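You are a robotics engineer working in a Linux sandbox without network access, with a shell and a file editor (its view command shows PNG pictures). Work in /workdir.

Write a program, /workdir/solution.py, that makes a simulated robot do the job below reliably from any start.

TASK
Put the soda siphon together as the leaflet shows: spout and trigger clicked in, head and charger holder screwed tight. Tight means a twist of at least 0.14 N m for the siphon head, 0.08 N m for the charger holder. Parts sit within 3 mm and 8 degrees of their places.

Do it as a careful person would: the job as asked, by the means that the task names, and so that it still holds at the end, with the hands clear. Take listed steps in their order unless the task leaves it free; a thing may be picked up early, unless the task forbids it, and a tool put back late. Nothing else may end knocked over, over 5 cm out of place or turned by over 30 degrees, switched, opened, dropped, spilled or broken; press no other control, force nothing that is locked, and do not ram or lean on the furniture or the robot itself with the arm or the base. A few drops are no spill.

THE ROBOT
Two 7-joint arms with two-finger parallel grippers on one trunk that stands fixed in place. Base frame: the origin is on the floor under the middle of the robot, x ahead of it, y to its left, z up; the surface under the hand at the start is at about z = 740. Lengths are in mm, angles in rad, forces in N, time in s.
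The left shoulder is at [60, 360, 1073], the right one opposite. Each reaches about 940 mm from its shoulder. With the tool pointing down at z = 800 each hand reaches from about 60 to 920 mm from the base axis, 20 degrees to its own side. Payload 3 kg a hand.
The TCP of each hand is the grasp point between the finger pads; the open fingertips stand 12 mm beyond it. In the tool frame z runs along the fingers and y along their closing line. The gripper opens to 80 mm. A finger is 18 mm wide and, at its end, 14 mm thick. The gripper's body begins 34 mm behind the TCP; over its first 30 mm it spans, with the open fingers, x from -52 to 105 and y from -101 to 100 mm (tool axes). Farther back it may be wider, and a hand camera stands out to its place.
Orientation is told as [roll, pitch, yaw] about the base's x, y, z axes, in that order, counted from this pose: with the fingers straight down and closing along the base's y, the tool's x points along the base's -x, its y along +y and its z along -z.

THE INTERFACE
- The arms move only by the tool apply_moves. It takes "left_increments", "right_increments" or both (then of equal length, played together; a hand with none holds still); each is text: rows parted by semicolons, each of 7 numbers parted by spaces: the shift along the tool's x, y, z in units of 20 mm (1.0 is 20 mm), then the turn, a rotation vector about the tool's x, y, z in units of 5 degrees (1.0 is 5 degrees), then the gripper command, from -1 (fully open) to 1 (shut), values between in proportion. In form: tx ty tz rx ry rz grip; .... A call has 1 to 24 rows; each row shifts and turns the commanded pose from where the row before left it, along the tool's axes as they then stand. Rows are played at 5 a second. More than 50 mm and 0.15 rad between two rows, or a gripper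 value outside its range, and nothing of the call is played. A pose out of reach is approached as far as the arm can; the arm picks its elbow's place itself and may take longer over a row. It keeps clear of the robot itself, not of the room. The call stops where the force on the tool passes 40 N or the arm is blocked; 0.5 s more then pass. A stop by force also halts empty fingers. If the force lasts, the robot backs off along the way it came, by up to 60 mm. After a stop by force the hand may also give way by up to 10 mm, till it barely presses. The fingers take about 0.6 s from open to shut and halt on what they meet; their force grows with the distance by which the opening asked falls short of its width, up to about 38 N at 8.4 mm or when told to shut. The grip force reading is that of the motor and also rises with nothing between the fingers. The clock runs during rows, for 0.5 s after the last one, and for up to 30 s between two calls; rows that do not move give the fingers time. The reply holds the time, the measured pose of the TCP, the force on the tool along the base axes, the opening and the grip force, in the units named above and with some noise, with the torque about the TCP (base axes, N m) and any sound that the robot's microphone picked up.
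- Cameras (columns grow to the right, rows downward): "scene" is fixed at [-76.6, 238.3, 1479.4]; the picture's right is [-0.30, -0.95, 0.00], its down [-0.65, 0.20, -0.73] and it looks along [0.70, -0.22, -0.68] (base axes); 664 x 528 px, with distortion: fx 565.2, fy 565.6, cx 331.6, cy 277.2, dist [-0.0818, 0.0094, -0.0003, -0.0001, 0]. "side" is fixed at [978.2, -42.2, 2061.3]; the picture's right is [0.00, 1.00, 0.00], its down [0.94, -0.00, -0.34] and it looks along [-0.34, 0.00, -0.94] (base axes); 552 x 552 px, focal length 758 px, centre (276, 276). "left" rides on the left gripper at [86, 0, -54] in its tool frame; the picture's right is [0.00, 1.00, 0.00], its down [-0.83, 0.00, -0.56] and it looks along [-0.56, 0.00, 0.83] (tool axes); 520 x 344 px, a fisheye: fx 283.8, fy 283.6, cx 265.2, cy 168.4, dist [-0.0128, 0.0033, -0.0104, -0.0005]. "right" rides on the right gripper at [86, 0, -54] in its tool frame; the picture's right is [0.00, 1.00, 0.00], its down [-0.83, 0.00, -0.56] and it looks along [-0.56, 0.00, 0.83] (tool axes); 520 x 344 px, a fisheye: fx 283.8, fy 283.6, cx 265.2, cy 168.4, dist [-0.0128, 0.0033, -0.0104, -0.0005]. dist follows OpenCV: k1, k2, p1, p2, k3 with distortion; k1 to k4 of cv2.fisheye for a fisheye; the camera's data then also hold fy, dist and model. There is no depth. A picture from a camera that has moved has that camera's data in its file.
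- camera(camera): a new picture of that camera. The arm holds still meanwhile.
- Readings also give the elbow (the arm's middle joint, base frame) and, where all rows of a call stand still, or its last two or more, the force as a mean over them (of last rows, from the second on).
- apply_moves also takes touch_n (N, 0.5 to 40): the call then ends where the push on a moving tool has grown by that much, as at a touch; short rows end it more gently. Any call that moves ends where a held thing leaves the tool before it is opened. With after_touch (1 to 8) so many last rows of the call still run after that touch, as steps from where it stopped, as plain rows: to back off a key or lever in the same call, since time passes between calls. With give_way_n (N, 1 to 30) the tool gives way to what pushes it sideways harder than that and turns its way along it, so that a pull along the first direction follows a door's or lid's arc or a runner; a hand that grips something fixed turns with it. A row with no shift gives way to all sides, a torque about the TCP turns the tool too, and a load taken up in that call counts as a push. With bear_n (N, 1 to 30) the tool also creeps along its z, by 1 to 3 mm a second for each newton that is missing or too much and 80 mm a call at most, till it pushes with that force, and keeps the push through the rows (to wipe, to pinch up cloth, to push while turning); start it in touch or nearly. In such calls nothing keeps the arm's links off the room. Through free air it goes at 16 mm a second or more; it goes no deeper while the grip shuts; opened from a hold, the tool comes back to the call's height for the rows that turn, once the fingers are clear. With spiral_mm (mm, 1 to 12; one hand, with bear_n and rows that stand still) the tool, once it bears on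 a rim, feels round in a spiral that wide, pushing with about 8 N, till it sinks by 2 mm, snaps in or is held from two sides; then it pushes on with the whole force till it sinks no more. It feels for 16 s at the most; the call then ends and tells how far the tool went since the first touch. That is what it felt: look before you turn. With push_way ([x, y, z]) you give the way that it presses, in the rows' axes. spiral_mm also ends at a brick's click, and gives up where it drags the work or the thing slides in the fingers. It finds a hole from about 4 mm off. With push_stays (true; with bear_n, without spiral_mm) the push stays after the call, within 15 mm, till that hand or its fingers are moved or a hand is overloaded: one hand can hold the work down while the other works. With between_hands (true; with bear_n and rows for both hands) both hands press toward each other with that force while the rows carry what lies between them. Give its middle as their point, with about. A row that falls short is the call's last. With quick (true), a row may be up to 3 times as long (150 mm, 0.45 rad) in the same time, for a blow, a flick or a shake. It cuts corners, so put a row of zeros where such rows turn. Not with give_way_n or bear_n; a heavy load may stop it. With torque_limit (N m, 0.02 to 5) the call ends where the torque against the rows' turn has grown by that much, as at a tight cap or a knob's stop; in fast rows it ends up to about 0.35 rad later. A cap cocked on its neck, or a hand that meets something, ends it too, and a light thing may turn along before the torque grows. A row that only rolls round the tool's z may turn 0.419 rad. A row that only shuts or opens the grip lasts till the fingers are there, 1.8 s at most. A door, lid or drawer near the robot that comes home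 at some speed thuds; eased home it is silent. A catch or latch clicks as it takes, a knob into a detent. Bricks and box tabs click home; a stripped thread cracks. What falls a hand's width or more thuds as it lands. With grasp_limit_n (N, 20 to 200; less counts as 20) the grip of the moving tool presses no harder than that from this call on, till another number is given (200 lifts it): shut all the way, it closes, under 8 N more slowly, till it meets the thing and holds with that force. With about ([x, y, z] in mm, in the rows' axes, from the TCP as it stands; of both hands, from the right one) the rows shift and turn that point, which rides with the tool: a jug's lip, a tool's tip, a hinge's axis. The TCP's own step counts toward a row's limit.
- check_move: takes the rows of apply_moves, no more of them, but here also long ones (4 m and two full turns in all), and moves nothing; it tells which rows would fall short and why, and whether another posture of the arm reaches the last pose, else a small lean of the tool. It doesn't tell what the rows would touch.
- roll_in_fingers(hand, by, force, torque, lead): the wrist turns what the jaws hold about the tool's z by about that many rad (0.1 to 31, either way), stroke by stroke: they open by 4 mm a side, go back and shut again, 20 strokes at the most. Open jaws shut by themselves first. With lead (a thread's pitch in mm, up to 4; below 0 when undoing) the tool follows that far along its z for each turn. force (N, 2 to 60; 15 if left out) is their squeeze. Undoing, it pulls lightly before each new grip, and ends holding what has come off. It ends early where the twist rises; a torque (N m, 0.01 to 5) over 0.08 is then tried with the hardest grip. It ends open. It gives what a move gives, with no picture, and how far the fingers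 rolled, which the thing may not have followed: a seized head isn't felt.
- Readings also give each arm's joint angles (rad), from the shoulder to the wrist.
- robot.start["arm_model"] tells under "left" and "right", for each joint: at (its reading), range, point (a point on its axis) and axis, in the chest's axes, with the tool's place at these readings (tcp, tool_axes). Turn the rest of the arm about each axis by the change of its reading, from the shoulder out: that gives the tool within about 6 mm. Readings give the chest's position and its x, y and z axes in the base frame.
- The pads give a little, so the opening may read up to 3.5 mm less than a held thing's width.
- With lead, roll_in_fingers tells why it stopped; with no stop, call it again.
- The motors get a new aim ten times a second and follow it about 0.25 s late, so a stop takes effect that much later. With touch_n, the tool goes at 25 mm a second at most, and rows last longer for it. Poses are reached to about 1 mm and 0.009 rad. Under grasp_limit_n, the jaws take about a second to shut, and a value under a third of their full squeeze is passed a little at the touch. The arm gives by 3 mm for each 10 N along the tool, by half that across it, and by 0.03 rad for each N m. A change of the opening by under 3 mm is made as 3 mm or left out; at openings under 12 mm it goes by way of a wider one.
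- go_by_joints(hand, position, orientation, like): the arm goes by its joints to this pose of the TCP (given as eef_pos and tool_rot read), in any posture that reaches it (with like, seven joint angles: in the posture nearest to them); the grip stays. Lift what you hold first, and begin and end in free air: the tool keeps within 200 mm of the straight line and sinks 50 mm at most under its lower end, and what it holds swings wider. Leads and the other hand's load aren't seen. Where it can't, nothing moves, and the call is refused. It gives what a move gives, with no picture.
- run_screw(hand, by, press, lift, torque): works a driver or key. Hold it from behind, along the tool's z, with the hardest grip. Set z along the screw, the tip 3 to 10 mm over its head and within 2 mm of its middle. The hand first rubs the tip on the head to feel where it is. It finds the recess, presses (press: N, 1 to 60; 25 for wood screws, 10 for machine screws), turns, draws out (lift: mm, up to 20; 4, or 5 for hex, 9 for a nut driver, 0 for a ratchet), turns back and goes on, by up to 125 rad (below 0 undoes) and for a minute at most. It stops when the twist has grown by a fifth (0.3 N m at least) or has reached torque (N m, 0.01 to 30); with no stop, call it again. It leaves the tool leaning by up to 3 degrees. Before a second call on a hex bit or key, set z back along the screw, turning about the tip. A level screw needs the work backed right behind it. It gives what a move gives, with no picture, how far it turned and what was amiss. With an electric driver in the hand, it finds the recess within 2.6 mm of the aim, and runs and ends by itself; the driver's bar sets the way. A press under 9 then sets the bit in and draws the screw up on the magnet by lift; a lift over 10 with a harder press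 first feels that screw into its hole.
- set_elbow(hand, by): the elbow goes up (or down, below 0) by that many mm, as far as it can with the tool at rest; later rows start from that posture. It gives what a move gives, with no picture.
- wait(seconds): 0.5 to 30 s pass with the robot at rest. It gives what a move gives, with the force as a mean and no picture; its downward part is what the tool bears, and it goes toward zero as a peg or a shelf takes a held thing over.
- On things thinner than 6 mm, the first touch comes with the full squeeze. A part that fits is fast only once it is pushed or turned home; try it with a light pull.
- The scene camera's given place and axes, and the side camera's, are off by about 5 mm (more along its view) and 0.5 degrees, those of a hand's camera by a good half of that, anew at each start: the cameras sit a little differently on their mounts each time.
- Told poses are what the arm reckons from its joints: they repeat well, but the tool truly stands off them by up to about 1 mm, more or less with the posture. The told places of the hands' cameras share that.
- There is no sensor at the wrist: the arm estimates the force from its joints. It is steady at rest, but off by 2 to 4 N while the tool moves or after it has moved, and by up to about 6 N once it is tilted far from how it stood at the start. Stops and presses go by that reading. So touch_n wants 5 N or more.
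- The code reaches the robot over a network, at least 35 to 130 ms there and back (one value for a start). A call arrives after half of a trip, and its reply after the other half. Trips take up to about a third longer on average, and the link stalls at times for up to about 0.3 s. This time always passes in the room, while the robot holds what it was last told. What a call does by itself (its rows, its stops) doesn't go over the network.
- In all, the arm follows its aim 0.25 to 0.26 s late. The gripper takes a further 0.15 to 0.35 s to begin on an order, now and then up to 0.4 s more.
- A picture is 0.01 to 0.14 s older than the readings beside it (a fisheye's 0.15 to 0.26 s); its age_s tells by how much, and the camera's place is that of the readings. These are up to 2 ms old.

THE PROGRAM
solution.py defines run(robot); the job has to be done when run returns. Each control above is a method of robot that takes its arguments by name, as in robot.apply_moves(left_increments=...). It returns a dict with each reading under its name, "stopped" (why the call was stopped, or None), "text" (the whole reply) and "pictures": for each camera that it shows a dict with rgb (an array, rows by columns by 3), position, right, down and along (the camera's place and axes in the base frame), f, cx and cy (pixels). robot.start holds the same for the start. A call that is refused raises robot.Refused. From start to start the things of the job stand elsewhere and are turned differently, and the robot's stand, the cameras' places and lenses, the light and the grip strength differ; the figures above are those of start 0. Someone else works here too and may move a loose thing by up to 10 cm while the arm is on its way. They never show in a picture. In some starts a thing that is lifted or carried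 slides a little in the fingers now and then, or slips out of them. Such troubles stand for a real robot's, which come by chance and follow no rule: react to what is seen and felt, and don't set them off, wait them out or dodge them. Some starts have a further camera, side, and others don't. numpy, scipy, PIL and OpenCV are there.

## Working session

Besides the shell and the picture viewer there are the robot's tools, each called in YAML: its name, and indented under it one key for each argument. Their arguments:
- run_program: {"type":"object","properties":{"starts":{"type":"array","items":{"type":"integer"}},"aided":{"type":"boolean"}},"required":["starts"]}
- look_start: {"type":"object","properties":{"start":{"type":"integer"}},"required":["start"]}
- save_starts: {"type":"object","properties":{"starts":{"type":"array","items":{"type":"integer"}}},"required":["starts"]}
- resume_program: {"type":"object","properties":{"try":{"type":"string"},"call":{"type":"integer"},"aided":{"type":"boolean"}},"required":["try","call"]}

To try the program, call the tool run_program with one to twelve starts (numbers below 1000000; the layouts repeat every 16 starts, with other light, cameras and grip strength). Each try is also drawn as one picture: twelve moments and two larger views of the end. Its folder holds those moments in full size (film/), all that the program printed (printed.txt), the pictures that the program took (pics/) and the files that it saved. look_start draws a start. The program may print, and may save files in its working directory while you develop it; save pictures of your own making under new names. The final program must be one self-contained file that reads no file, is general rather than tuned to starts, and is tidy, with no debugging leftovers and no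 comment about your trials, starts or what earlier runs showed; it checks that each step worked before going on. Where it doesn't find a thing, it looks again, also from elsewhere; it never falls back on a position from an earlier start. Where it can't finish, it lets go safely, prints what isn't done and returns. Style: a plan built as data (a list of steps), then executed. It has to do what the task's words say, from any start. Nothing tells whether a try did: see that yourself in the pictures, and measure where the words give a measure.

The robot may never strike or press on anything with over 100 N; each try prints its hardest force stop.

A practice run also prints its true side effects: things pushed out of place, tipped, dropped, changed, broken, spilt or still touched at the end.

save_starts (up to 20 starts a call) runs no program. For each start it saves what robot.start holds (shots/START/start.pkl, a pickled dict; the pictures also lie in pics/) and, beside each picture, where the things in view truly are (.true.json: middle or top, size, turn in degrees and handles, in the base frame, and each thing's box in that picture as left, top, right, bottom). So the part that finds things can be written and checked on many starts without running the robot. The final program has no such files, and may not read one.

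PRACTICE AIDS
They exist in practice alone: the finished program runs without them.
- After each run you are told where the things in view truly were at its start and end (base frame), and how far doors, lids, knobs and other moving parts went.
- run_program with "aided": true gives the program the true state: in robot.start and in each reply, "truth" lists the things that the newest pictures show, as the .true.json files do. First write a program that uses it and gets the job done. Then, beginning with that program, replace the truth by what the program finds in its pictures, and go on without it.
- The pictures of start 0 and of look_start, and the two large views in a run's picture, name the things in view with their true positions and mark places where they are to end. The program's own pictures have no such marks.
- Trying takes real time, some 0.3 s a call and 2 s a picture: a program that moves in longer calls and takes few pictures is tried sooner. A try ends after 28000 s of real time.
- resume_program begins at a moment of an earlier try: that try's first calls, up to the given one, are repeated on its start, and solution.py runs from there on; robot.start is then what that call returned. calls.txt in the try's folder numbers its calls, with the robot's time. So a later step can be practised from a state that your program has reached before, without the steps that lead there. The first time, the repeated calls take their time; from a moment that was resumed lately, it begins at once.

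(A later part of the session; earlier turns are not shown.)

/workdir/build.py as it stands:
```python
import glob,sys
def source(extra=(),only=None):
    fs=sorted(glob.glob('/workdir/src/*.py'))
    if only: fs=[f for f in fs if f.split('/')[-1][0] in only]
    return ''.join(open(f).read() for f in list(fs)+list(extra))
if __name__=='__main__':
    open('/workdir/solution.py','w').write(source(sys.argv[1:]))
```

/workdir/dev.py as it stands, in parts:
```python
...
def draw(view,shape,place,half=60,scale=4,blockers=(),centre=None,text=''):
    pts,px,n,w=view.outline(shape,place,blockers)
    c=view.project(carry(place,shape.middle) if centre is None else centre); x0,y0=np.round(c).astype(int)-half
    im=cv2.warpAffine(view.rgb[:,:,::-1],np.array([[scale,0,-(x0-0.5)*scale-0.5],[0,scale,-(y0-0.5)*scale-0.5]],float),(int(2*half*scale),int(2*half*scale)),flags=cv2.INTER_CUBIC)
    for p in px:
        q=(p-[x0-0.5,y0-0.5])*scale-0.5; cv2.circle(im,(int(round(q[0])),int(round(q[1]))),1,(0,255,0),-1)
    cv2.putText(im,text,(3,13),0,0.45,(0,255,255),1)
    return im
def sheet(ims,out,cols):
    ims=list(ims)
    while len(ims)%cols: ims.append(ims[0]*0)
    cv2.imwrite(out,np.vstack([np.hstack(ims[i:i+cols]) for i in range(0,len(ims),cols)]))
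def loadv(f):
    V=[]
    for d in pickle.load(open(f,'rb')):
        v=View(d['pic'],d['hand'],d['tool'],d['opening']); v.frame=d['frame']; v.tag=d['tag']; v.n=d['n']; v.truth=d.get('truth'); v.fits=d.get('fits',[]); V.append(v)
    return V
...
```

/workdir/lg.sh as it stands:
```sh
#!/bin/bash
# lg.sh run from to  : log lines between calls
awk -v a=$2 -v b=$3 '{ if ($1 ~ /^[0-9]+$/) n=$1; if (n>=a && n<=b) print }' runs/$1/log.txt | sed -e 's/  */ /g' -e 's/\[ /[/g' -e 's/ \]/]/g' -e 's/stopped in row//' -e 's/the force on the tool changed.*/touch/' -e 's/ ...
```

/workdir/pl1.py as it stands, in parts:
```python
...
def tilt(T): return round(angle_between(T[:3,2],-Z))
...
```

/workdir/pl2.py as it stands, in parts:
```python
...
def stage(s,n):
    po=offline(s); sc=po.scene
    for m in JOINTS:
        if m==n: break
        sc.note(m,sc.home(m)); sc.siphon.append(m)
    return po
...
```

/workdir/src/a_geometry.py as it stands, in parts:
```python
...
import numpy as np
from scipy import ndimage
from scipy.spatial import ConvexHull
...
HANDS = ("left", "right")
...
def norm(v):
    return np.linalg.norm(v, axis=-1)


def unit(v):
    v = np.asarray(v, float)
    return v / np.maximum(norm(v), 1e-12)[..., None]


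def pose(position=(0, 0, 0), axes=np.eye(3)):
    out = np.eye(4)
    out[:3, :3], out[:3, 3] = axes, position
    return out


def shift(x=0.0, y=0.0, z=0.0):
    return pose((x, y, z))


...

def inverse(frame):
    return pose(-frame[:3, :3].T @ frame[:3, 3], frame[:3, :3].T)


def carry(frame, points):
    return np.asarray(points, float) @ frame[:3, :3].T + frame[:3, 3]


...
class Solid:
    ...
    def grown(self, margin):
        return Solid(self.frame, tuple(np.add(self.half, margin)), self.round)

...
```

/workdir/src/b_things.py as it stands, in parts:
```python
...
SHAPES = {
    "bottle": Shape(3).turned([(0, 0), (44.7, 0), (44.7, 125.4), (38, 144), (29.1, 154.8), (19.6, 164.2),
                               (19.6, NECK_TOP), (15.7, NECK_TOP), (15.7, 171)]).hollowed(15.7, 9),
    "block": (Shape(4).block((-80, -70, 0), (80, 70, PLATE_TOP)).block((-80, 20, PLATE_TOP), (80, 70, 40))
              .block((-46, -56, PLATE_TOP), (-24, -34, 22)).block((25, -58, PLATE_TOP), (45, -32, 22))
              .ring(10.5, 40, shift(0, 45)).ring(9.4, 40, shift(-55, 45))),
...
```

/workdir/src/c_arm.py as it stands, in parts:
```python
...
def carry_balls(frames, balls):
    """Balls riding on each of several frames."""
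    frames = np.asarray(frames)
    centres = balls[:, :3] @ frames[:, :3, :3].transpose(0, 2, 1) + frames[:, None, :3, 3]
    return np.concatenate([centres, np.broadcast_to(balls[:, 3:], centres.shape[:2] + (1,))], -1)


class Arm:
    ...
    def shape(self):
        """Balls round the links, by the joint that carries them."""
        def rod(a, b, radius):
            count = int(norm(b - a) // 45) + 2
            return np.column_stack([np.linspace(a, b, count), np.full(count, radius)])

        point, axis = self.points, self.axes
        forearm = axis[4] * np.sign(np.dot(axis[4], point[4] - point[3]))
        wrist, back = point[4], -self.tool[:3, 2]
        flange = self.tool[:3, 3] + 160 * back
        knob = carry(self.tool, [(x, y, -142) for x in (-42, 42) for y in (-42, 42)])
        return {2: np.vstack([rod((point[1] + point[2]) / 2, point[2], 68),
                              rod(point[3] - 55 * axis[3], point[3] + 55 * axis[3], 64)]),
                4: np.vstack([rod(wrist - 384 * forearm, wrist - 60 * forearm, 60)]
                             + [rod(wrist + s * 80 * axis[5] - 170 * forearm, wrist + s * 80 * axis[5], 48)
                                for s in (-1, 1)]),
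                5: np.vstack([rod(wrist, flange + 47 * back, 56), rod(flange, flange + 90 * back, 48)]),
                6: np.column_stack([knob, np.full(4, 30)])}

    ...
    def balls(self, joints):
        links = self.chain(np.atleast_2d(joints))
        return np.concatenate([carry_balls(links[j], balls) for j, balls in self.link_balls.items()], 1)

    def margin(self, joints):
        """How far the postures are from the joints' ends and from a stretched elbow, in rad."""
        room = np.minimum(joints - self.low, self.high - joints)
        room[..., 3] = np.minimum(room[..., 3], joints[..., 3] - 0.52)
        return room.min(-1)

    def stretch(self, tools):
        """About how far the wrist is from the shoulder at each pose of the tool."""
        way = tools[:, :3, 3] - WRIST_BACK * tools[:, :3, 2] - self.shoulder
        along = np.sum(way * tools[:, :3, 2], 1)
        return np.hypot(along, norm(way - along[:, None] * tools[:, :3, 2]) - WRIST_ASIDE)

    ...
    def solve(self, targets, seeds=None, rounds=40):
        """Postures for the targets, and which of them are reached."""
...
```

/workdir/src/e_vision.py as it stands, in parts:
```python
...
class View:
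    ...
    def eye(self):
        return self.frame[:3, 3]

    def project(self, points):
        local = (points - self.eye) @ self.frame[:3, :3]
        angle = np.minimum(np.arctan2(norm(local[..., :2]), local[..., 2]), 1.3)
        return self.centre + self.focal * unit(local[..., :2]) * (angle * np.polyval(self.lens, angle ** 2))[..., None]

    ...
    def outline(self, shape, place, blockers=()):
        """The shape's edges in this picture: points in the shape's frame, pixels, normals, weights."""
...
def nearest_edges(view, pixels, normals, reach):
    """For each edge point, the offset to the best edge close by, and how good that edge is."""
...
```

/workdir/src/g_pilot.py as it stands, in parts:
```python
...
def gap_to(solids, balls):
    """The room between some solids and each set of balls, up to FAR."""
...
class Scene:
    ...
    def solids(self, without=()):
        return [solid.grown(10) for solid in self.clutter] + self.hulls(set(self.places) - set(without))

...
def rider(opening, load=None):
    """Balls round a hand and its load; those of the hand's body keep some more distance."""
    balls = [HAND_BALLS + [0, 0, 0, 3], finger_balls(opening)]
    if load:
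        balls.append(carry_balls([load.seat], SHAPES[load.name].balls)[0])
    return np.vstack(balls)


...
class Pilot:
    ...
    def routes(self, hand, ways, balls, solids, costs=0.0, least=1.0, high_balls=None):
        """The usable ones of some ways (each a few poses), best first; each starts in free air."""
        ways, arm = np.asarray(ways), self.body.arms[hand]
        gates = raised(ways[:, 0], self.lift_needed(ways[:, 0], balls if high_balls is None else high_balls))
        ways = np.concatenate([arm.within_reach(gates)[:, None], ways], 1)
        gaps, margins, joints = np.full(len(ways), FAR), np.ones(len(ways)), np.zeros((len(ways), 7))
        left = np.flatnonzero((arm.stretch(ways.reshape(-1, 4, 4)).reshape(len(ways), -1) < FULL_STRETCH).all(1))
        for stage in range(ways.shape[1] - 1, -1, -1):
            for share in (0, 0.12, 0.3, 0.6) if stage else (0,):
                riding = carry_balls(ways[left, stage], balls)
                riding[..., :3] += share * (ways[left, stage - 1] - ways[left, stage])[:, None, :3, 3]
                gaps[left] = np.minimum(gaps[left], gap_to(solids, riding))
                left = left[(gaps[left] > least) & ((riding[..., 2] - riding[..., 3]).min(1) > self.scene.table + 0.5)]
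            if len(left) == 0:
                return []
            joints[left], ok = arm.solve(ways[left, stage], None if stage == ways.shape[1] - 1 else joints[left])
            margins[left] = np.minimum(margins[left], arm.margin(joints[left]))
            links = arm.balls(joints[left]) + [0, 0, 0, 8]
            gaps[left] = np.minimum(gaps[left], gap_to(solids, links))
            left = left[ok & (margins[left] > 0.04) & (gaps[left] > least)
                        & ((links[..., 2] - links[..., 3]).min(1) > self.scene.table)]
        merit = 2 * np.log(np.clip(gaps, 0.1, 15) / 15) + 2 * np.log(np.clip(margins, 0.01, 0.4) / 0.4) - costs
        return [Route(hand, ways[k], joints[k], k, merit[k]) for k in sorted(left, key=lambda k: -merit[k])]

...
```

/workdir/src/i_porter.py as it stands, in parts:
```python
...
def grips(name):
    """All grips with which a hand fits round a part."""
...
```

```bash
cd /workdir && ./lg.sh 018_start20 566 591 170 | grep -v "^ T \(block\|holder\|charger\|spout\|trigger\|sleeve\|seal\|tube\)\|look \|wa1.* r \[" | head -60; ./lg.sh 018_start20 915 938 170 | grep  "bear\|T bottle\|track\|T holder" | head -30
```

```text
566 t874 ap3 touch=10 l [391.4 -41. 954.8] [-0.4 0.6 -77.8] F [1.2, 0.0, 1.9] Mz 0.05 op 66.2 q7 -0.33 
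567 t876 ap6 touch=7 l [392.6 -41.7 938.5] [-0.1 0.2 -77.7] F [0.4, -0.8, 1.1] Mz 0.02 op 66.2 q7 -0.27 
568 t878 ap1 grasp=200 l [392.3 -41.7 938.2] [0. 0.1 -77.4] F [0.6, -0.9, 1.2] Mz 0.09 op 49.5 q7 -0.27 
> stroke left head
569 t880 ap8 bear_=15 torqu=0.25 l [392.8 -41.5 938.] [0.1 0. 121.] F [0.9, 2.9, 15.1] Mz -0.07 op 49.5 q7 -2.73 
 T bottle [392.0, -41.0, 830.0] -48.0 0 [740.0, 920.0]
 T head [393.0, -43.0, 933.0] -149.0 0 [905.0, 962.0]
570 t881 ap1 bear_=15 torqu=0.25 l [393.2 -41.6 937.7] [0.1 0.1 100.5] F [3.1, 3.0, 15.3] Mz -0.13 op 49.5 q7 -3.05 
 T bottle [393.0, -42.0, 830.0] -49.0 0 [740.0, 920.0]
 T head [393.0, -44.0, 933.0] -169.0 0 [905.0, 961.0]
 = stroke False turned 1015 cpu0
571 t882 ap2 l [393. -41.2 937.7] [0.1 0.1 100.5] F [2.2, -0.9, 1.2] Mz -0.06 op 49.5 q7 -3.05 
 T bottle [393.0, -41.0, 830.0] -49.0 0 [740.0, 920.0]
 T head [393.0, -44.0, 933.0] -170.0 0 [905.0, 961.0]
572 t883 ap1 l [392.7 -41.4 938.7] [0.4 -0.3 100.5] F [0.6, -1.4, 0.1] Mz -0.09 op 65.6 q7 -3.05 
 T bottle [392.0, -41.0, 830.0] -49.0 0 [740.0, 920.0]
 T head [392.0, -43.0, 933.0] -170.0 0 [905.0, 961.0]
573 t884 ap3 l [391.8 -41.4 983.4] [0.4 -0.2 100.5] F [0.7, -0.8, -0.3] Mz -0.02 op 65.6 q7 -3.09 
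 track head 0.64 mid [392.5 -42.7 934.6] [392.1 -40.6 906.6] z[0.0, -0.01, 1.0] yaw10.3 moved [0.4 0.4 0.1] [-0. 0. -23.]
576 t888 ap8 l [392.2 -41.2 983.1] [-0.3 0.1 -79.7] F [1.4, -1.2, 0.1] Mz 0.04 op 65.6 q7 -0.43 
577 t890 ap3 touch=10 l [392.8 -41.3 954.8] [-0.3 0.1 -79.9] F [1.0, -0.6, 1.4] Mz 0.08 op 65.6 q7 -0.34 
578 t891 ap1 l [392.6 -40.3 954.8] [-0.3 0.1 -79.9] F [1.5, -1.1, 0.6] Mz -0.03 op 65.6 q7 -0.34 
579 t892 ap1 l [391.8 -41.1 955.] [-0.3 0.1 -79.9] F [1.4, -0.6, 0.2] Mz 0.02 op 65.6 q7 -0.34 
580 t894 ap7 touch=7 l [392.2 -41.1 936.9] [0.1 0.4 -79.9] F [1.4, -1.0, 2.4] Mz 0.05 op 65.6 q7 -0.28 
581 t896 ap1 grasp=200 l [392.7 -40.7 936.7] [0. 0.4 -79.8] F [2.1, -0.9, 2.5] Mz 0.07 op 49.5 q7 -0.28 
> stroke left head
582 t899 ap23 bear_=26 torqu=0.25 l [394.8 -42.1 936.9] [0. 0.2 -109.7] F [1.4, 0.6, 1.7] Mz 0.0 op 49.5 q7 -0.74 STOP  9 (left hand): torque
 T bottle [394.0, -42.0, 830.0] -54.0 0 [740.0, 920.0]
 T head [393.0, -44.0, 933.0] 161.0 0 [905.0, 961.0]
583 t900 ap10 bear_=26 torqu=0.25 l [397. -45.2 936.7] [0. 0.1 -115.8] F [-0.9, 0.1, 2.7] Mz -0.05 op 49.5 q7 -0.83 STOP  5 (left hand): torque
 T bottle [396.0, -45.0, 830.0] -60.0 0 [740.0, 920.0]
 T head [395.0, -47.0, 933.0] 155.0 0 [905.0, 961.0]
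 = stroke True turned 1047 cpu0
584 t902 ap1 l [396.7 -45.1 936.6] [0.1 0.1 -115.8] F [0.2, -0.8, 1.1] Mz -0.04 op 65.6 q7 -0.83 
585 t903 ap3 l [396.5 -44.9 980.8] [0.1 0.1 -115.8] F [0.1, -1.4, -0.4] Mz -0.12 op 65.6 q7 -0.94 
> watch left
586 t904 ap1 r [299.2 -520.2 1252.3] [0. 0.3 0.] F [1.6, 1.9, -0.3] Mz 0.04 op 80.1 q7 -0.57 
587 t908 go1 r [622. -173.6 1088.1] [0. -30.9 150.2] F [0.6, 1.1, -0.7] Mz 0.17 op 80.1 q7 -2.45 
588 t909 ap5 r [570.3 -143.7 1063.3] [0.1 -30.6 149.4] F [1.4, 1.0, -0.4] Mz 0.11 op 80.1 q7 -2.42 
 = watch 340 cpu1
 T holder [394.0, -43.0, 988.0] 40.0 0 [950.0, 1025.0]
916 t1423 ap11 bear_=15 torqu=0.25 r [394.9 -41.7 1009.2] [0.2 0.2 -18.9] F [-2.6, -1.2, 14.2] Mz 0.02 op 29.5 q7 1.04 
 T holder [395.0, -42.0, 987.0] 160.0 0 [949.0, 1024.0]
917 t1425 ap7 bear_=26 torqu=0.25 r [394.9 -41.5 1008.9] [0.3 0.3 -46.1] F [-2.5, -0.9, 27.3] Mz 0.01 op 29.5 q7 1.51 
 T bottle [394.0, -42.0, 830.0] -61.0 0 [740.0, 920.0]
 T holder [395.0, -42.0, 987.0] 132.0 0 [949.0, 1024.0]
 T holder [395.0, -43.0, 987.0] 132.0 0 [949.0, 1024.0]
 T holder [394.0, -42.0, 987.0] 132.0 0 [949.0, 1024.0]
 track head 0.63 mid [393.4 -44. 932.2] [394.1 -42.1 904.] z[0.0, -0.01, 1.01] yaw-25.5 moved [0.2 0.2 -0.5] [-0. 0. -0.5]
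 T bottle [394.0, -42.0, 830.0] -61.0 0 [740.0, 921.0]
 T holder [395.0, -43.0, 987.0] 132.0 0 [949.0, 1025.0]
929 t1444 ap23 bear_=26 torqu=0.25 r [395.3 -40.1 1008.9] [-0.8 0. -176.9] F [1.8, 0.4, 0.7] Mz 0.1 op 29.5 q7 -2.42 STOP  10 (right hand): torque
 T bottle [395.0, -40.0, 830.0] -63.0 0 [740.0, 920.0]
 T holder [395.0, -40.0, 987.0] 99.0 0 [949.0, 1024.0]
930 t1446 ap10 bear_=26 torqu=0.25 r [396.3 -38.6 1008.7] [-0.8 0.3 176.7] F [0.8, 0.0, 1.6] Mz 0.12 op 29.3 q7 -2.3 STOP  4 (right hand): torque
 T bottle [396.0, -39.0, 830.0] -65.0 0 [740.0, 920.0]
 T holder [396.0, -39.0, 986.0] 94.0 0 [949.0, 1024.0]
```

```bash
cd /workdir && for s in 16 24; do grep -n "held thing left the tool; the commanded pose is now the measure" runs/018_start$s/log.txt | grep -v "|" | while IFS=: read ln rest; do n=$(echo $rest | cut -d' ' -f1); echo "--- $s call $n"; ./lg.sh 018_start$s $((n-5)) $((n)) 140 | grep -v "^ T \|look\|^>\|^ |"; awk -v l=$ln 'NR>l && NR<l+60' runs/018_start$s/log.txt | grep "^ *T \(seal\|sleeve\|spout\|charger\)" | head -3; done; done
```

```text
--- 16 call 123
118 t195 ap1 r [296.7 91. 773.8] [0. -0.1 0.1] F [-0.3, -0.5, -2.5] Mz 0.08 op 43.0 q7 1.11 
119 t197 ap6 touch=7 r [297.5 91.2 757.1] [0. -0.1 0.1] F [-1.1, -1.0, -0.7] Mz 0.13 op 43.0 q7 1.11 
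120 t198 ap1 grasp=20 r [297.5 91.2 757.1] [0. -0.1 0.1] F [-0.2, -1.1, -0.6] Mz 0.12 op 26.2 q7 1.11 
121 t200 ap5 r [297.3 90.7 802.] [0. 0.1 -0.3] F [-1.6, -0.9, -1.7] Mz -0.01 op 26.2 q7 1.11 
122 t203 ap12 r [298.6 89.9 1090.5] [-0.1 0.2 -0.3] F [0.2, -1.2, -3.7] Mz -0.04 op 26.2 q7 1.08 
123 t206 go1 r [426.6 -105.5 1089.8] [0.2 -0.1 73.3] F [-0.1, -0.7, -1.0] Mz 0.0 op 14.2 q7 -0.68 STOP stopped (right hand): the held thing 
     T sleeve [426.0, -111.0, 882.0] 132.0 0 [851.0, 914.0]
     T seal [432.0, -111.0, 923.0] 143.0 20 [912.0, 935.0]
--- 24 call 76
71 t118 ap5 touch=10 r [789.3 -50.1 826.5] [0.3 -15. -0.4] F [-0.8, -2.1, -0.6] Mz -0.01 op 42.9 q7 0.53 
72 t118 ap1 r [790. -49.6 826.2] [0.3 -14.9 -0.4] F [-1.3, -1.8, -1.1] Mz -0.06 op 42.9 q7 0.53 
73 t120 ap6 touch=7 r [795.1 -49.9 809.7] [0.3 -14.9 0.1] F [-0.3, -0.9, 0.5] Mz 0.06 op 42.9 q7 0.51 
74 t122 ap1 grasp=20 r [795.2 -49.8 809.3] [-0.2 -15.1 0.3] F [-0.6, -1.1, -0.2] Mz 0.01 op 29.2 q7 0.52 
75 t123 ap5 r [793.8 -49.7 854.3] [0.3 -14.9 0.1] F [-0.7, -2.5, -1.6] Mz -0.04 op 29.2 q7 0.51 
76 t127 ap12 r [787.7 -51.7 1127.6] [0.3 -14.8 -0.2] F [-0.9, -0.8, -0.3] Mz 0.02 op 5.1 q7 0.45 STOP  12 (right hand): the held thing left 
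     T sleeve [790.0, -52.0, 771.0] 41.0 0 [740.0, 803.0]
     T sleeve [790.0, -52.0, 772.0] 41.0 0 [740.0, 803.0]
     T sleeve [789.0, -52.0, 817.0] 41.0 1 [785.0, 849.0]
--- 24 call 597
 judged spout 0.57 0.57
 = confirm [396.8 -25.6 747.5] z[1.0, 0.04, 0.0] yaw-87.6 cpu0
593 t943 ap5 touch=10 r [399. -14.7 771.] [0.1 34.8 92.3] F [-2.6, 1.9, -0.6] Mz 0.19 op 41.0 q7 -0.35 
594 t945 ap7 touch=7 r [399.9 -24.9 755.9] [0.1 34.8 92.8] F [-2.5, 0.6, -1.9] Mz 0.18 op 41.0 q7 -0.34 
595 t946 ap1 grasp=200 r [399.8 -24.9 755.9] [0.1 34.8 92.8] F [-2.4, 0.6, -2.0] Mz 0.17 op 29.2 q7 -0.34 
596 t948 ap5 r [398.9 -25.9 800.5] [0.1 34.8 92.8] F [-2.5, 0.5, -0.6] Mz -0.12 op 29.2 q7 -0.37 
597 t951 ap12 r [397.5 -25.6 1039.] [0.1 34.7 92.4] F [-3.5, 0.7, -2.2] Mz 0.05 op 0.0 q7 -0.56 STOP  10 (right hand): the held thing left t
     T spout [377.0, 5.0, 748.0] 180.0 82 [738.0, 758.0]
     T spout [378.0, 8.0, 746.0] 74.0 90 [737.0, 755.0]
     T spout [378.0, 8.0, 746.0] 76.0 90 [738.0, 755.0]
--- 24 call 773
768 t1252 ap5 touch=10 l [834.8 67.2 809.2] [-0.2 15.2 165.3] F [0.5, -2.2, -1.5] Mz 0.09 op 30.8 q7 -2.99 
769 t1254 ap6 touch=7 l [838.7 65.9 792.] [-0.2 15.1 164.8] F [-0.2, -1.7, 0.3] Mz 0.03 op 30.8 q7 -3.0 
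770 t1255 ap1 grasp=200 l [838.7 65.8 792.2] [-0.2 15.1 164.8] F [0.0, -1.7, 0.2] Mz 0.0 op 16.8 q7 -3.0 
771 t1256 ap5 l [839.4 65.5 837.3] [0.4 14.9 165.] F [1.6, -0.6, -1.2] Mz 0.19 op 16.8 q7 -3.0 
772 t1260 ap12 l [805.9 77.1 1126.] [0.5 14.9 165.] F [0.5, -1.8, -0.9] Mz -0.04 op 16.8 q7 -3.02 
773 t1262 go1 l [750.8 22.9 1133.3] [0.5 15.1 -169.8] F [0.8, -0.4, -0.1] Mz -0.18 op 0.0 q7 -2.44 STOP stopped (left hand): the held thing 
     T charger [794.0, 38.0, 765.0] -119.0 73 [744.0, 785.0]
     T charger [790.0, 37.0, 749.0] -76.0 90 [738.0, 760.0]
     T charger [789.0, 35.0, 749.0] -77.0 90 [738.0, 760.0]
--- 24 call 878
873 t1510 ap1 grasp=200 l [388.9 -7. 755.4] [0. 44.9 1.7] F [1.2, -0.8, -0.5] Mz 0.04 op 16.8 q7 0.38 
874 t1512 ap5 l [389.9 -7.1 799.9] [0. 44.9 1.7] F [1.2, -1.4, -1.3] Mz -0.04 op 16.8 q7 0.41 
875 t1515 ap12 l [390.3 -7.4 1088.6] [0. 44.9 1.7] F [0.8, -0.2, -2.4] Mz -0.11 op 16.8 q7 0.63 
876 REFUSED go_by_joints was refused: it found no way there; nothing moved
!! hand_over go_by_joints was refused: it found no way there; nothing moved
877 t1516 go1 l [388.4 -6.1 1090.1] [0. 44.9 -0.2] F [0.4, 0.3, -2.1] Mz 0.17 op 16.8 q7 0.6 
878 t1518 ap13 l [388.8 -5.7 905.8] [0. 45.3 0.2] F [0.8, 0.2, -1.2] Mz 0.1 op 0.0 q7 0.46 STOP  8 (left hand): the held thing left the tool
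     T charger [439.0, -7.0, 764.0] 138.0 108 [743.0, 785.0]
     T charger [519.0, -8.0, 749.0] 89.0 90 [738.0, 760.0]
```

View /workdir/runs/018_start24/film.png

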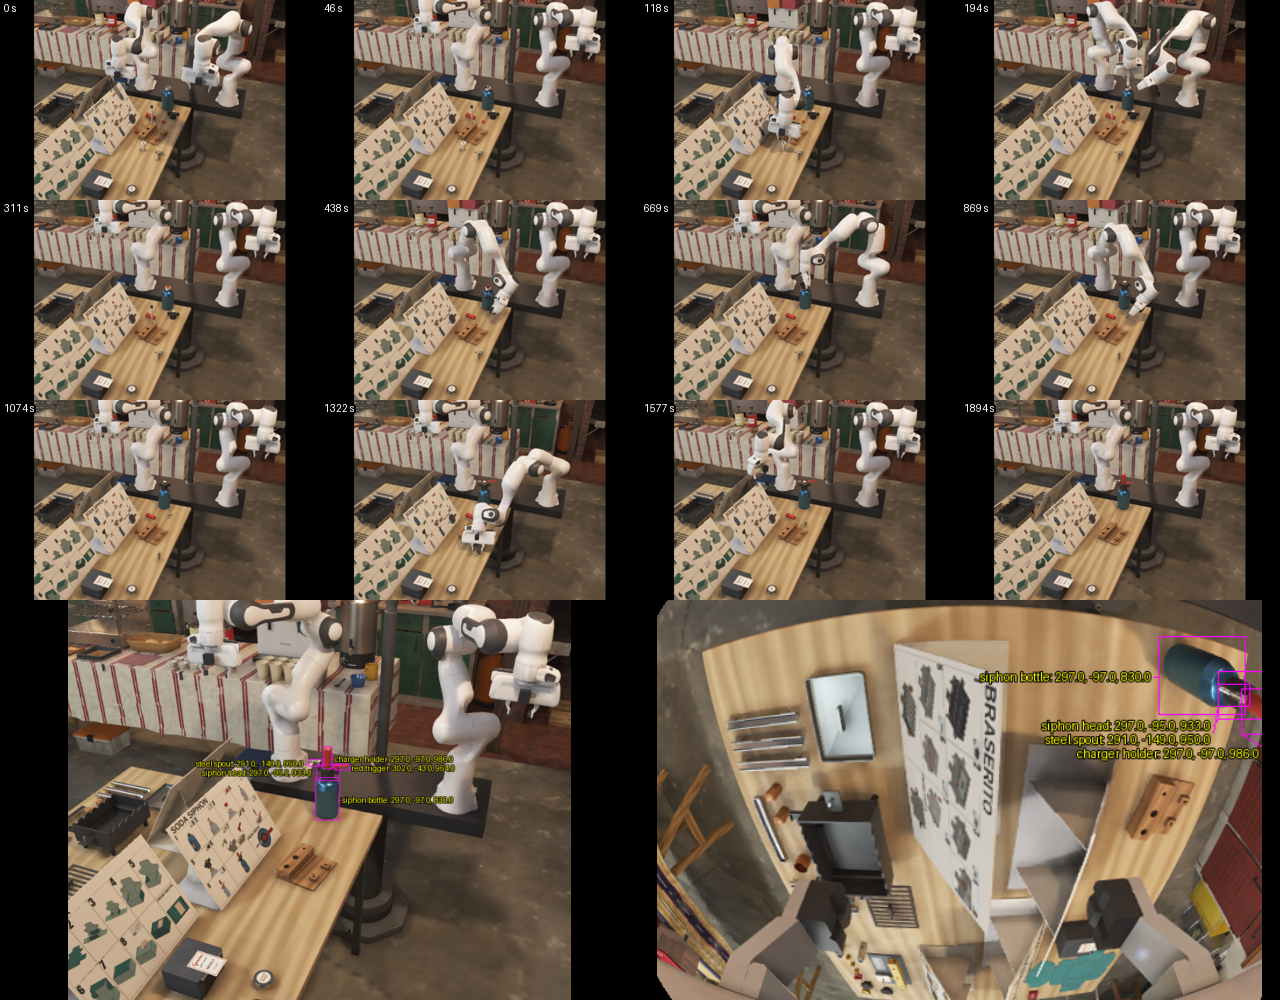

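```bash
cd /workdir && cat > bt1.py <<'EOF'
import sys; sys.ONLY='abcdef'
from dev import *
ims=[]
rows=[]
for s in (16,17,20,24):
    V=loadv(f'runs/018_start{s}/data.pkl')
    W=[v for v in V if any(n=='bottle' for n,_ in v.fits) and ('sleeve' in v.tag or 'seal' in v.tag)]
    for v in W:
        P=[p for n,p in v.fits if n=='bottle'][0].copy(); P[2,3]=740
        sh=SHAPES['bottle']; pts,px,nn,w=v.outline(sh,P)
        off,m=nearest_edges(v,px,nn,2.0)
        dz=np.sum((v.project(carry(P,pts)+Z)-px)*nn,1); r=norm(pts[:,:2]); dr=np.sum((v.project(carry(P,pts+unit(pts*[1,1,0])))-px)*nn,1)
        rows.append(np.column_stack([r,pts[:,2],off,m,dz,dr]))
    obs=[v for v in W if v.opening>70][:1]+[v for v in W if v.opening<70][2:3]
    for v in obs:
        P=[p for n,p in v.fits if n=='bottle'][0].copy(); P[2,3]=740
        ims.append(draw(v,SHAPES['bottle'],P,half=55,scale=3,centre=carry(P,(0,0,160))))
R=np.vstack(rows); R=R[R[:,3]>0.4]
for lo,hi in ((-1,1),(1,60),(60,125),(125,125.8),(126,143),(143.9,144.1),(144.2,154),(154.7,154.9),(155,164),(164.1,164.3),(164.4,179),(170.9,171.1),(179.9,180.1)):
  for rl,rh in ((0,17),(17,50)):
    k=(R[:,1]>lo)&(R[:,1]<hi)&(R[:,0]>rl)&(R[:,0]<rh)
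    if k.sum()>30:
        A=R[k][:,4:6]; b=R[k][:,2]; x=np.zeros(2)
        for _ in range(8):
            t=1/(1+((b-A@x)/0.7)**2)**2; x=np.linalg.solve((A.T*t)@A+5*np.eye(2),(A.T*t)@b)
        print(lo,hi,rl,k.sum(),'dz,dr',x)
sheet(ims,'v/bot1.png',4)
EOF
python3 bt1.py
```

```text
-1 1 17 1294 dz,dr [ 1.49 -0.52]
1 60 17 1741 dz,dr [ 0.   -0.35]
60 125 17 2364 dz,dr [-0.   -0.18]
125 125.8 17 978 dz,dr [-0.43 -0.18]
126 143 17 796 dz,dr [-0.15 -0.4 ]
143.9 144.1 17 721 dz,dr [ 0.48 -0.7 ]
144.2 154 17 330 dz,dr [0.17 0.21]
154.7 154.9 17 56 dz,dr [-0.3  -0.33]
155 164 17 205 dz,dr [-0.56 -0.55]
164.1 164.3 17 1122 dz,dr [-0.6  -0.04]
164.4 179 17 613 dz,dr [-0.   -0.08]
179.9 180.1 0 1710 dz,dr [-0.78 -0.02]
179.9 180.1 17 2097 dz,dr [ 0.04 -0.38]
```

View /workdir/v/bot1.png

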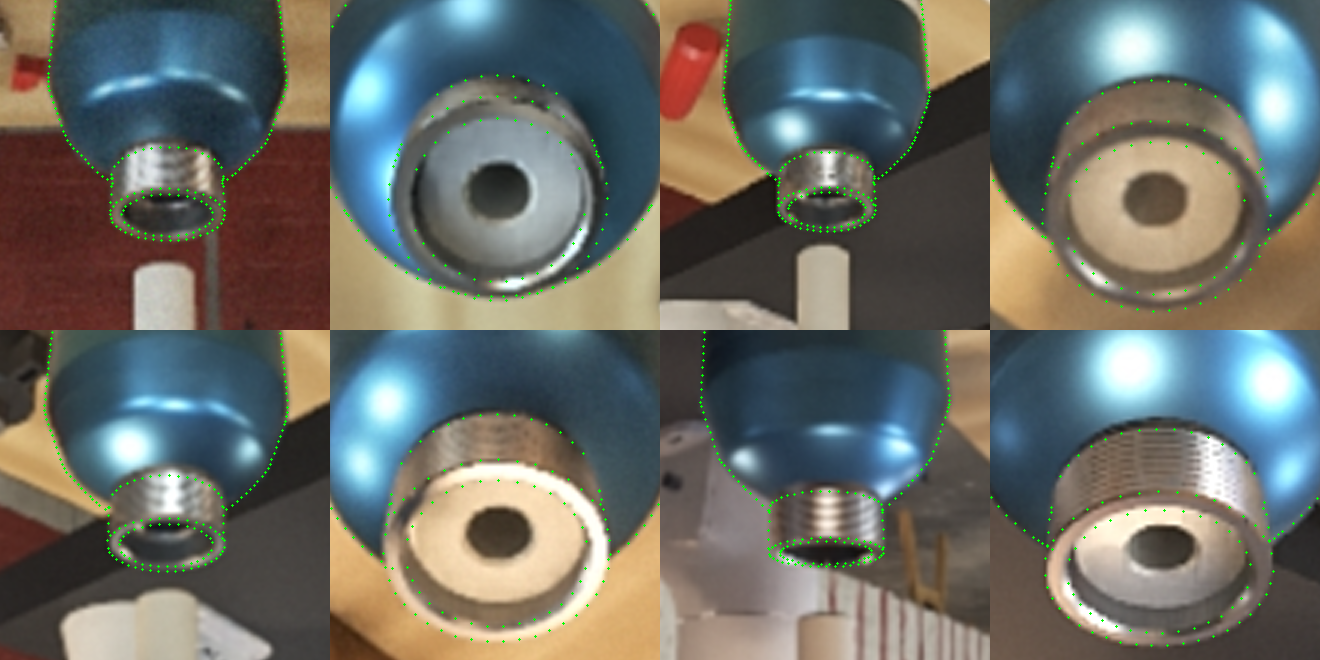

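```bash
cd /workdir && ls runs/018_start24/film | head -20 && python3 - <<'EOF'
import cv2,glob,numpy as np
fs=sorted(glob.glob('/workdir/runs/018_start24/film/*'))
im=cv2.imread(fs[1]); print(im.shape)
h,w=im.shape[:2]
def crop(f,x0,y0,x1,y1):
    im=cv2.imread(f); h,w=im.shape[:2]
    return cv2.resize(im[int(y0*h):int(y1*h),int(x0*w):int(x1*w)],(400,400),interpolation=cv2.INTER_CUBIC)
cv2.imwrite('/workdir/v/wrist3.png',np.hstack([crop(fs[1],.74,0,1,.33),crop(fs[0],.52,.1,.8,.46),crop(fs[9],.26,.45,.56,.83)]))
EOF
```

```text
00_0s.png
01_46s.png
02_118s.png
03_194s.png
04_311s.png
05_438s.png
06_669s.png
07_869s.png
08_1074s.png
09_1322s.png
10_1577s.png
11_1894s.png
(400, 640, 3)
```

View /workdir/v/wrist3.png

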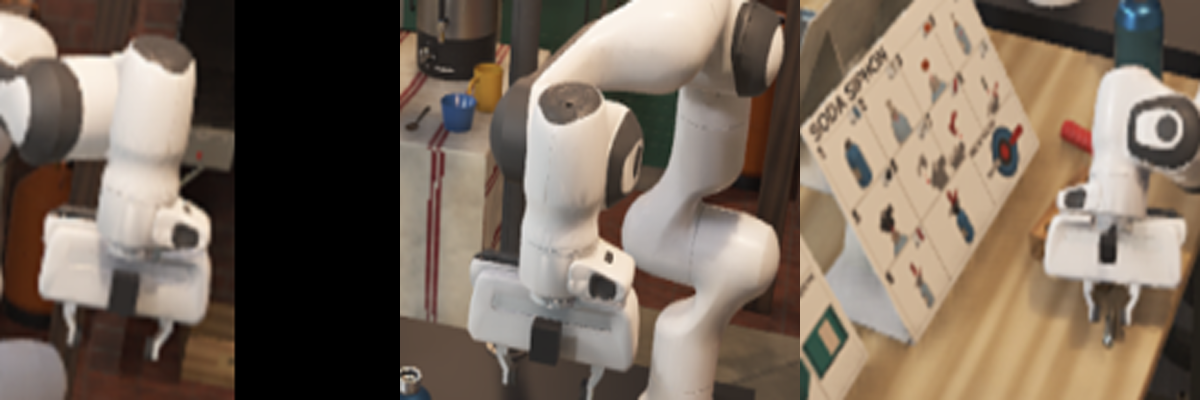

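```bash
cd /workdir && python3 - <<'EOF'
def sub(p,*pairs):
    p='/workdir/src/'+p; s=open(p).read()
    for a,b in pairs:
        assert s.count(a)==1,(p,a,s.count(a)); s=s.replace(a,b)
    open(p,'w').write(s)
open('/workdir/ed.py','w').write('''def sub(p,*pairs):
    p='/workdir/'+(p if p.startswith(('dbg','pl')) else 'src/'+p); s=open(p).read()
    for a,b in pairs:
        assert s.count(a)==1,(p,a,s.count(a)); s=s.replace(a,b)
    open(p,'w').write(s)
''')
sub('c_arm.py',("knob = carry(self.tool, [(x, y, -142) for x in (-42, 42) for y in (-42, 42)])","knobs = carry(self.tool, [(0, y, -140) for y in (-58, 58)])"),
 ("6: np.column_stack([knob, np.full(4, 30)])}","6: np.column_stack([knobs, (32, 32)])}"))
sub('a_geometry.py',("""def inverse(frame):
    return pose(-frame[:3, :3].T @ frame[:3, 3], frame[:3, :3].T)


""",""),("from scipy import ndimage","from numpy.linalg import inv as inverse\nfrom scipy import ndimage"))
sub('g_pilot.py',("solid.grown(10) for solid in self.clutter","solid.grown(5) for solid in self.clutter"),("+ [0, 0, 0, 8]","+ [0, 0, 0, 5]"))
EOF
cat > pl3.py <<'EOF'
from pl2 import *
for a in sys.argv[1:]:
    s,n=a.split(':'); po=stage(int(s),n); sc=po.scene; P=sc.places[n]; solids=sc.solids([n])
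    print(s,n,carry(P,SHAPES[n].middle),P[:3,:3].round(2).tolist())
    for h in HANDS:
        arm=po.body.arms[h]
        for g in grips(n):
            T=P@g.pose
            if T[2,2]>-0.6 or abs(T[2,1])>0.3: continue
            st=arm.stretch(np.array([T,T@shift(z=-65)]))
            if st.max()>735: continue
            B=carry_balls([T],rider(g.span)); low=(B[0,:,2]-B[0,:,3]).min()-sc.table
            if low<-1.5: continue
            q,ok=arm.solve([T]); 
            print(' ',h[0],g.width,'tilt',tilt(T),'stretch',st.round(),'low %.1f gap %.1f'%(low,gap_to(solids,B)[0]),'ik',ok[0],'margin %.2f'%arm.margin(q)[0],q[0].round(2),'links %.0f'%gap_to(solids,arm.balls(q))[0],len(po.pilot.routes(h,[[T@shift(z=-65),T]],rider(g.span),solids,least=.5)))
EOF
python3 pl3.py 18:spout 23:spout 29:spout | head -60
```

```text
18 spout [867.12 -61.49 744.82] [[0.06, -0.74, -0.67], [0.06, -0.67, 0.74], [-1.0, -0.08, 0.0]]
  r 28.4 tilt 35 stretch [720. 674.] low 1.3 gap -5.3 ik False margin -0.02 [ 0.2   1.61  0.49  0.5  -0.23  0.55 -3.62] links -71 0
  r 28.4 tilt 50 stretch [708. 652.] low 1.1 gap -6.3 ik False margin 0.03 [-0.04  1.66  0.88  0.77 -0.67  0.19 -3.62] links -82 0
  r 28.4 tilt 35 stretch [720. 674.] low 4.1 gap -3.0 ik False margin -0.02 [ 0.19  1.6   0.49  0.5  -0.24  0.55 -3.62] links -71 0
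  r 28.4 tilt 50 stretch [707. 651.] low 3.9 gap -4.1 ik False margin 0.03 [-0.04  1.65  0.87  0.79 -0.66  0.18 -3.62] links -84 0
  r 28.4 tilt 35 stretch [720. 674.] low -1.3 gap -3.0 ik False margin -0.02 [ 0.31  1.57  0.1   0.5   0.29  0.55 -0.66] links -68 0
23 spout [ 893.35 -175.78  745.83] [[-0.02, 0.24, -0.97], [0.08, -0.97, -0.25], [-1.0, -0.08, 0.0]]
29 spout [863.06  52.38 746.  ] [[-0.05, 0.64, 0.76], [-0.06, 0.76, -0.64], [-1.0, -0.08, 0.0]]
  l 7.6 tilt 16 stretch [723. 700.] low -1.0 gap -0.1 ik False margin -0.02 [ 0.33  1.52  0.08  0.5   0.11  0.97 -0.42] links 35 0
  l 7.6 tilt 16 stretch [723. 700.] low -1.0 gap -0.1 ik False margin -0.02 [ 0.3   1.53  0.18  0.5  -0.01  0.97 -3.54] links 36 0
  l 7.6 tilt 16 stretch [720. 697.] low 0.4 gap -1.4 ik False margin -0.02 [ 0.34  1.5   0.05  0.5   0.15  0.95 -0.43] links 40 0
  l 7.6 tilt 16 stretch [720. 697.] low 0.4 gap -1.4 ik False margin -0.02 [ 0.3   1.51  0.19  0.5  -0.02  0.95 -3.53] links 40 0
  r 28.4 tilt 40 stretch [718. 669.] low -1.0 gap -14.3 ik False margin 0.03 [ 0.2   1.65  0.75  0.56 -0.47  0.45 -3.62] links -56 0
  r 28.4 tilt 40 stretch [719. 670.] low 2.3 gap -12.4 ik False margin -0.01 [ 0.23  1.66  0.74  0.51 -0.44  0.47 -3.62] links -58 0
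  r 28.4 tilt 40 stretch [719. 670.] low 5.1 gap -12.2 ik False margin 0.01 [ 0.22  1.64  0.74  0.53 -0.45  0.46 -3.62] links -57 0
  r 28.4 tilt 25 stretch [733. 697.] low 0.2 gap -26.0 ik False margin -0.02 [ 0.4   1.61  0.18  0.5   0.04  0.8  -0.54] links -52 0
  r 28.4 tilt 25 stretch [733. 697.] low 0.2 gap -5.0 ik False margin -0.02 [ 0.38  1.62  0.28  0.5  -0.07  0.8  -3.62] links -50 0
```

```bash
cd /workdir && export OMP_NUM_THREADS=1 && (python3 pl2.py 0 > v/o1.txt & python3 pl2.py 1 > v/o2.txt; wait); cat v/o1.txt v/o2.txt; python3 pl2.py p v/tight3.png
```

```text
18 spout [0, 0] [('leaflet', [0, 0])]
21 seal [0, 3] [('bottle', [0, 5]), ('block', [0, 3]), ('tube', [3, 3]), ('charger', [0, 3]), ('leaflet', [0, 14])]
23 seal [7, 5] [('bottle', [14, 14]), ('head', [10, 7]), ('holder', [7, 5]), ('trigger', [7, 5]), ('leaflet', [13, 14])]
23 trigger [0, 0] [('bottle', [20, 23]), ('charger', [4, 3]), ('leaflet', [0, 0])]
28 seal [0, 0] [('bottle', [7, 14]), ('tube', [2, 0]), ('leaflet', [1, 0])]
29 sleeve [0, 2] [('block', [0, 2]), ('tube', [0, 6]), ('seal', [0, 2]), ('spout', [0, 2]), ('leaflet', [0, 11])]
29 spout [0, 0] [('leaflet', [0, 0])]
30 seal [0, 0] [('tube', [3, 0]), ('charger', [3, 0]), ('leaflet', [6, 0])]
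19 trigger [0, 0] [('bottle', [6, 7]), ('charger', [0, 1]), ('leaflet', [0, 0])]
22 spout [0, 0] [('leaflet', [0, 25])]
23 spout [0, 0] [('leaflet', [0, 0])]
26 trigger [0, 0] [('block', [2, 24]), ('leaflet', [0, 0])]
28 trigger [0, 0] [('block', [3, 0]), ('leaflet', [0, 0])]
29 seal [0, 0] [('tube', [0, 6]), ('leaflet', [0, 11])]
29 holder [0, 0] [('bottle', [32, 30]), ('leaflet', [0, 0])]
```

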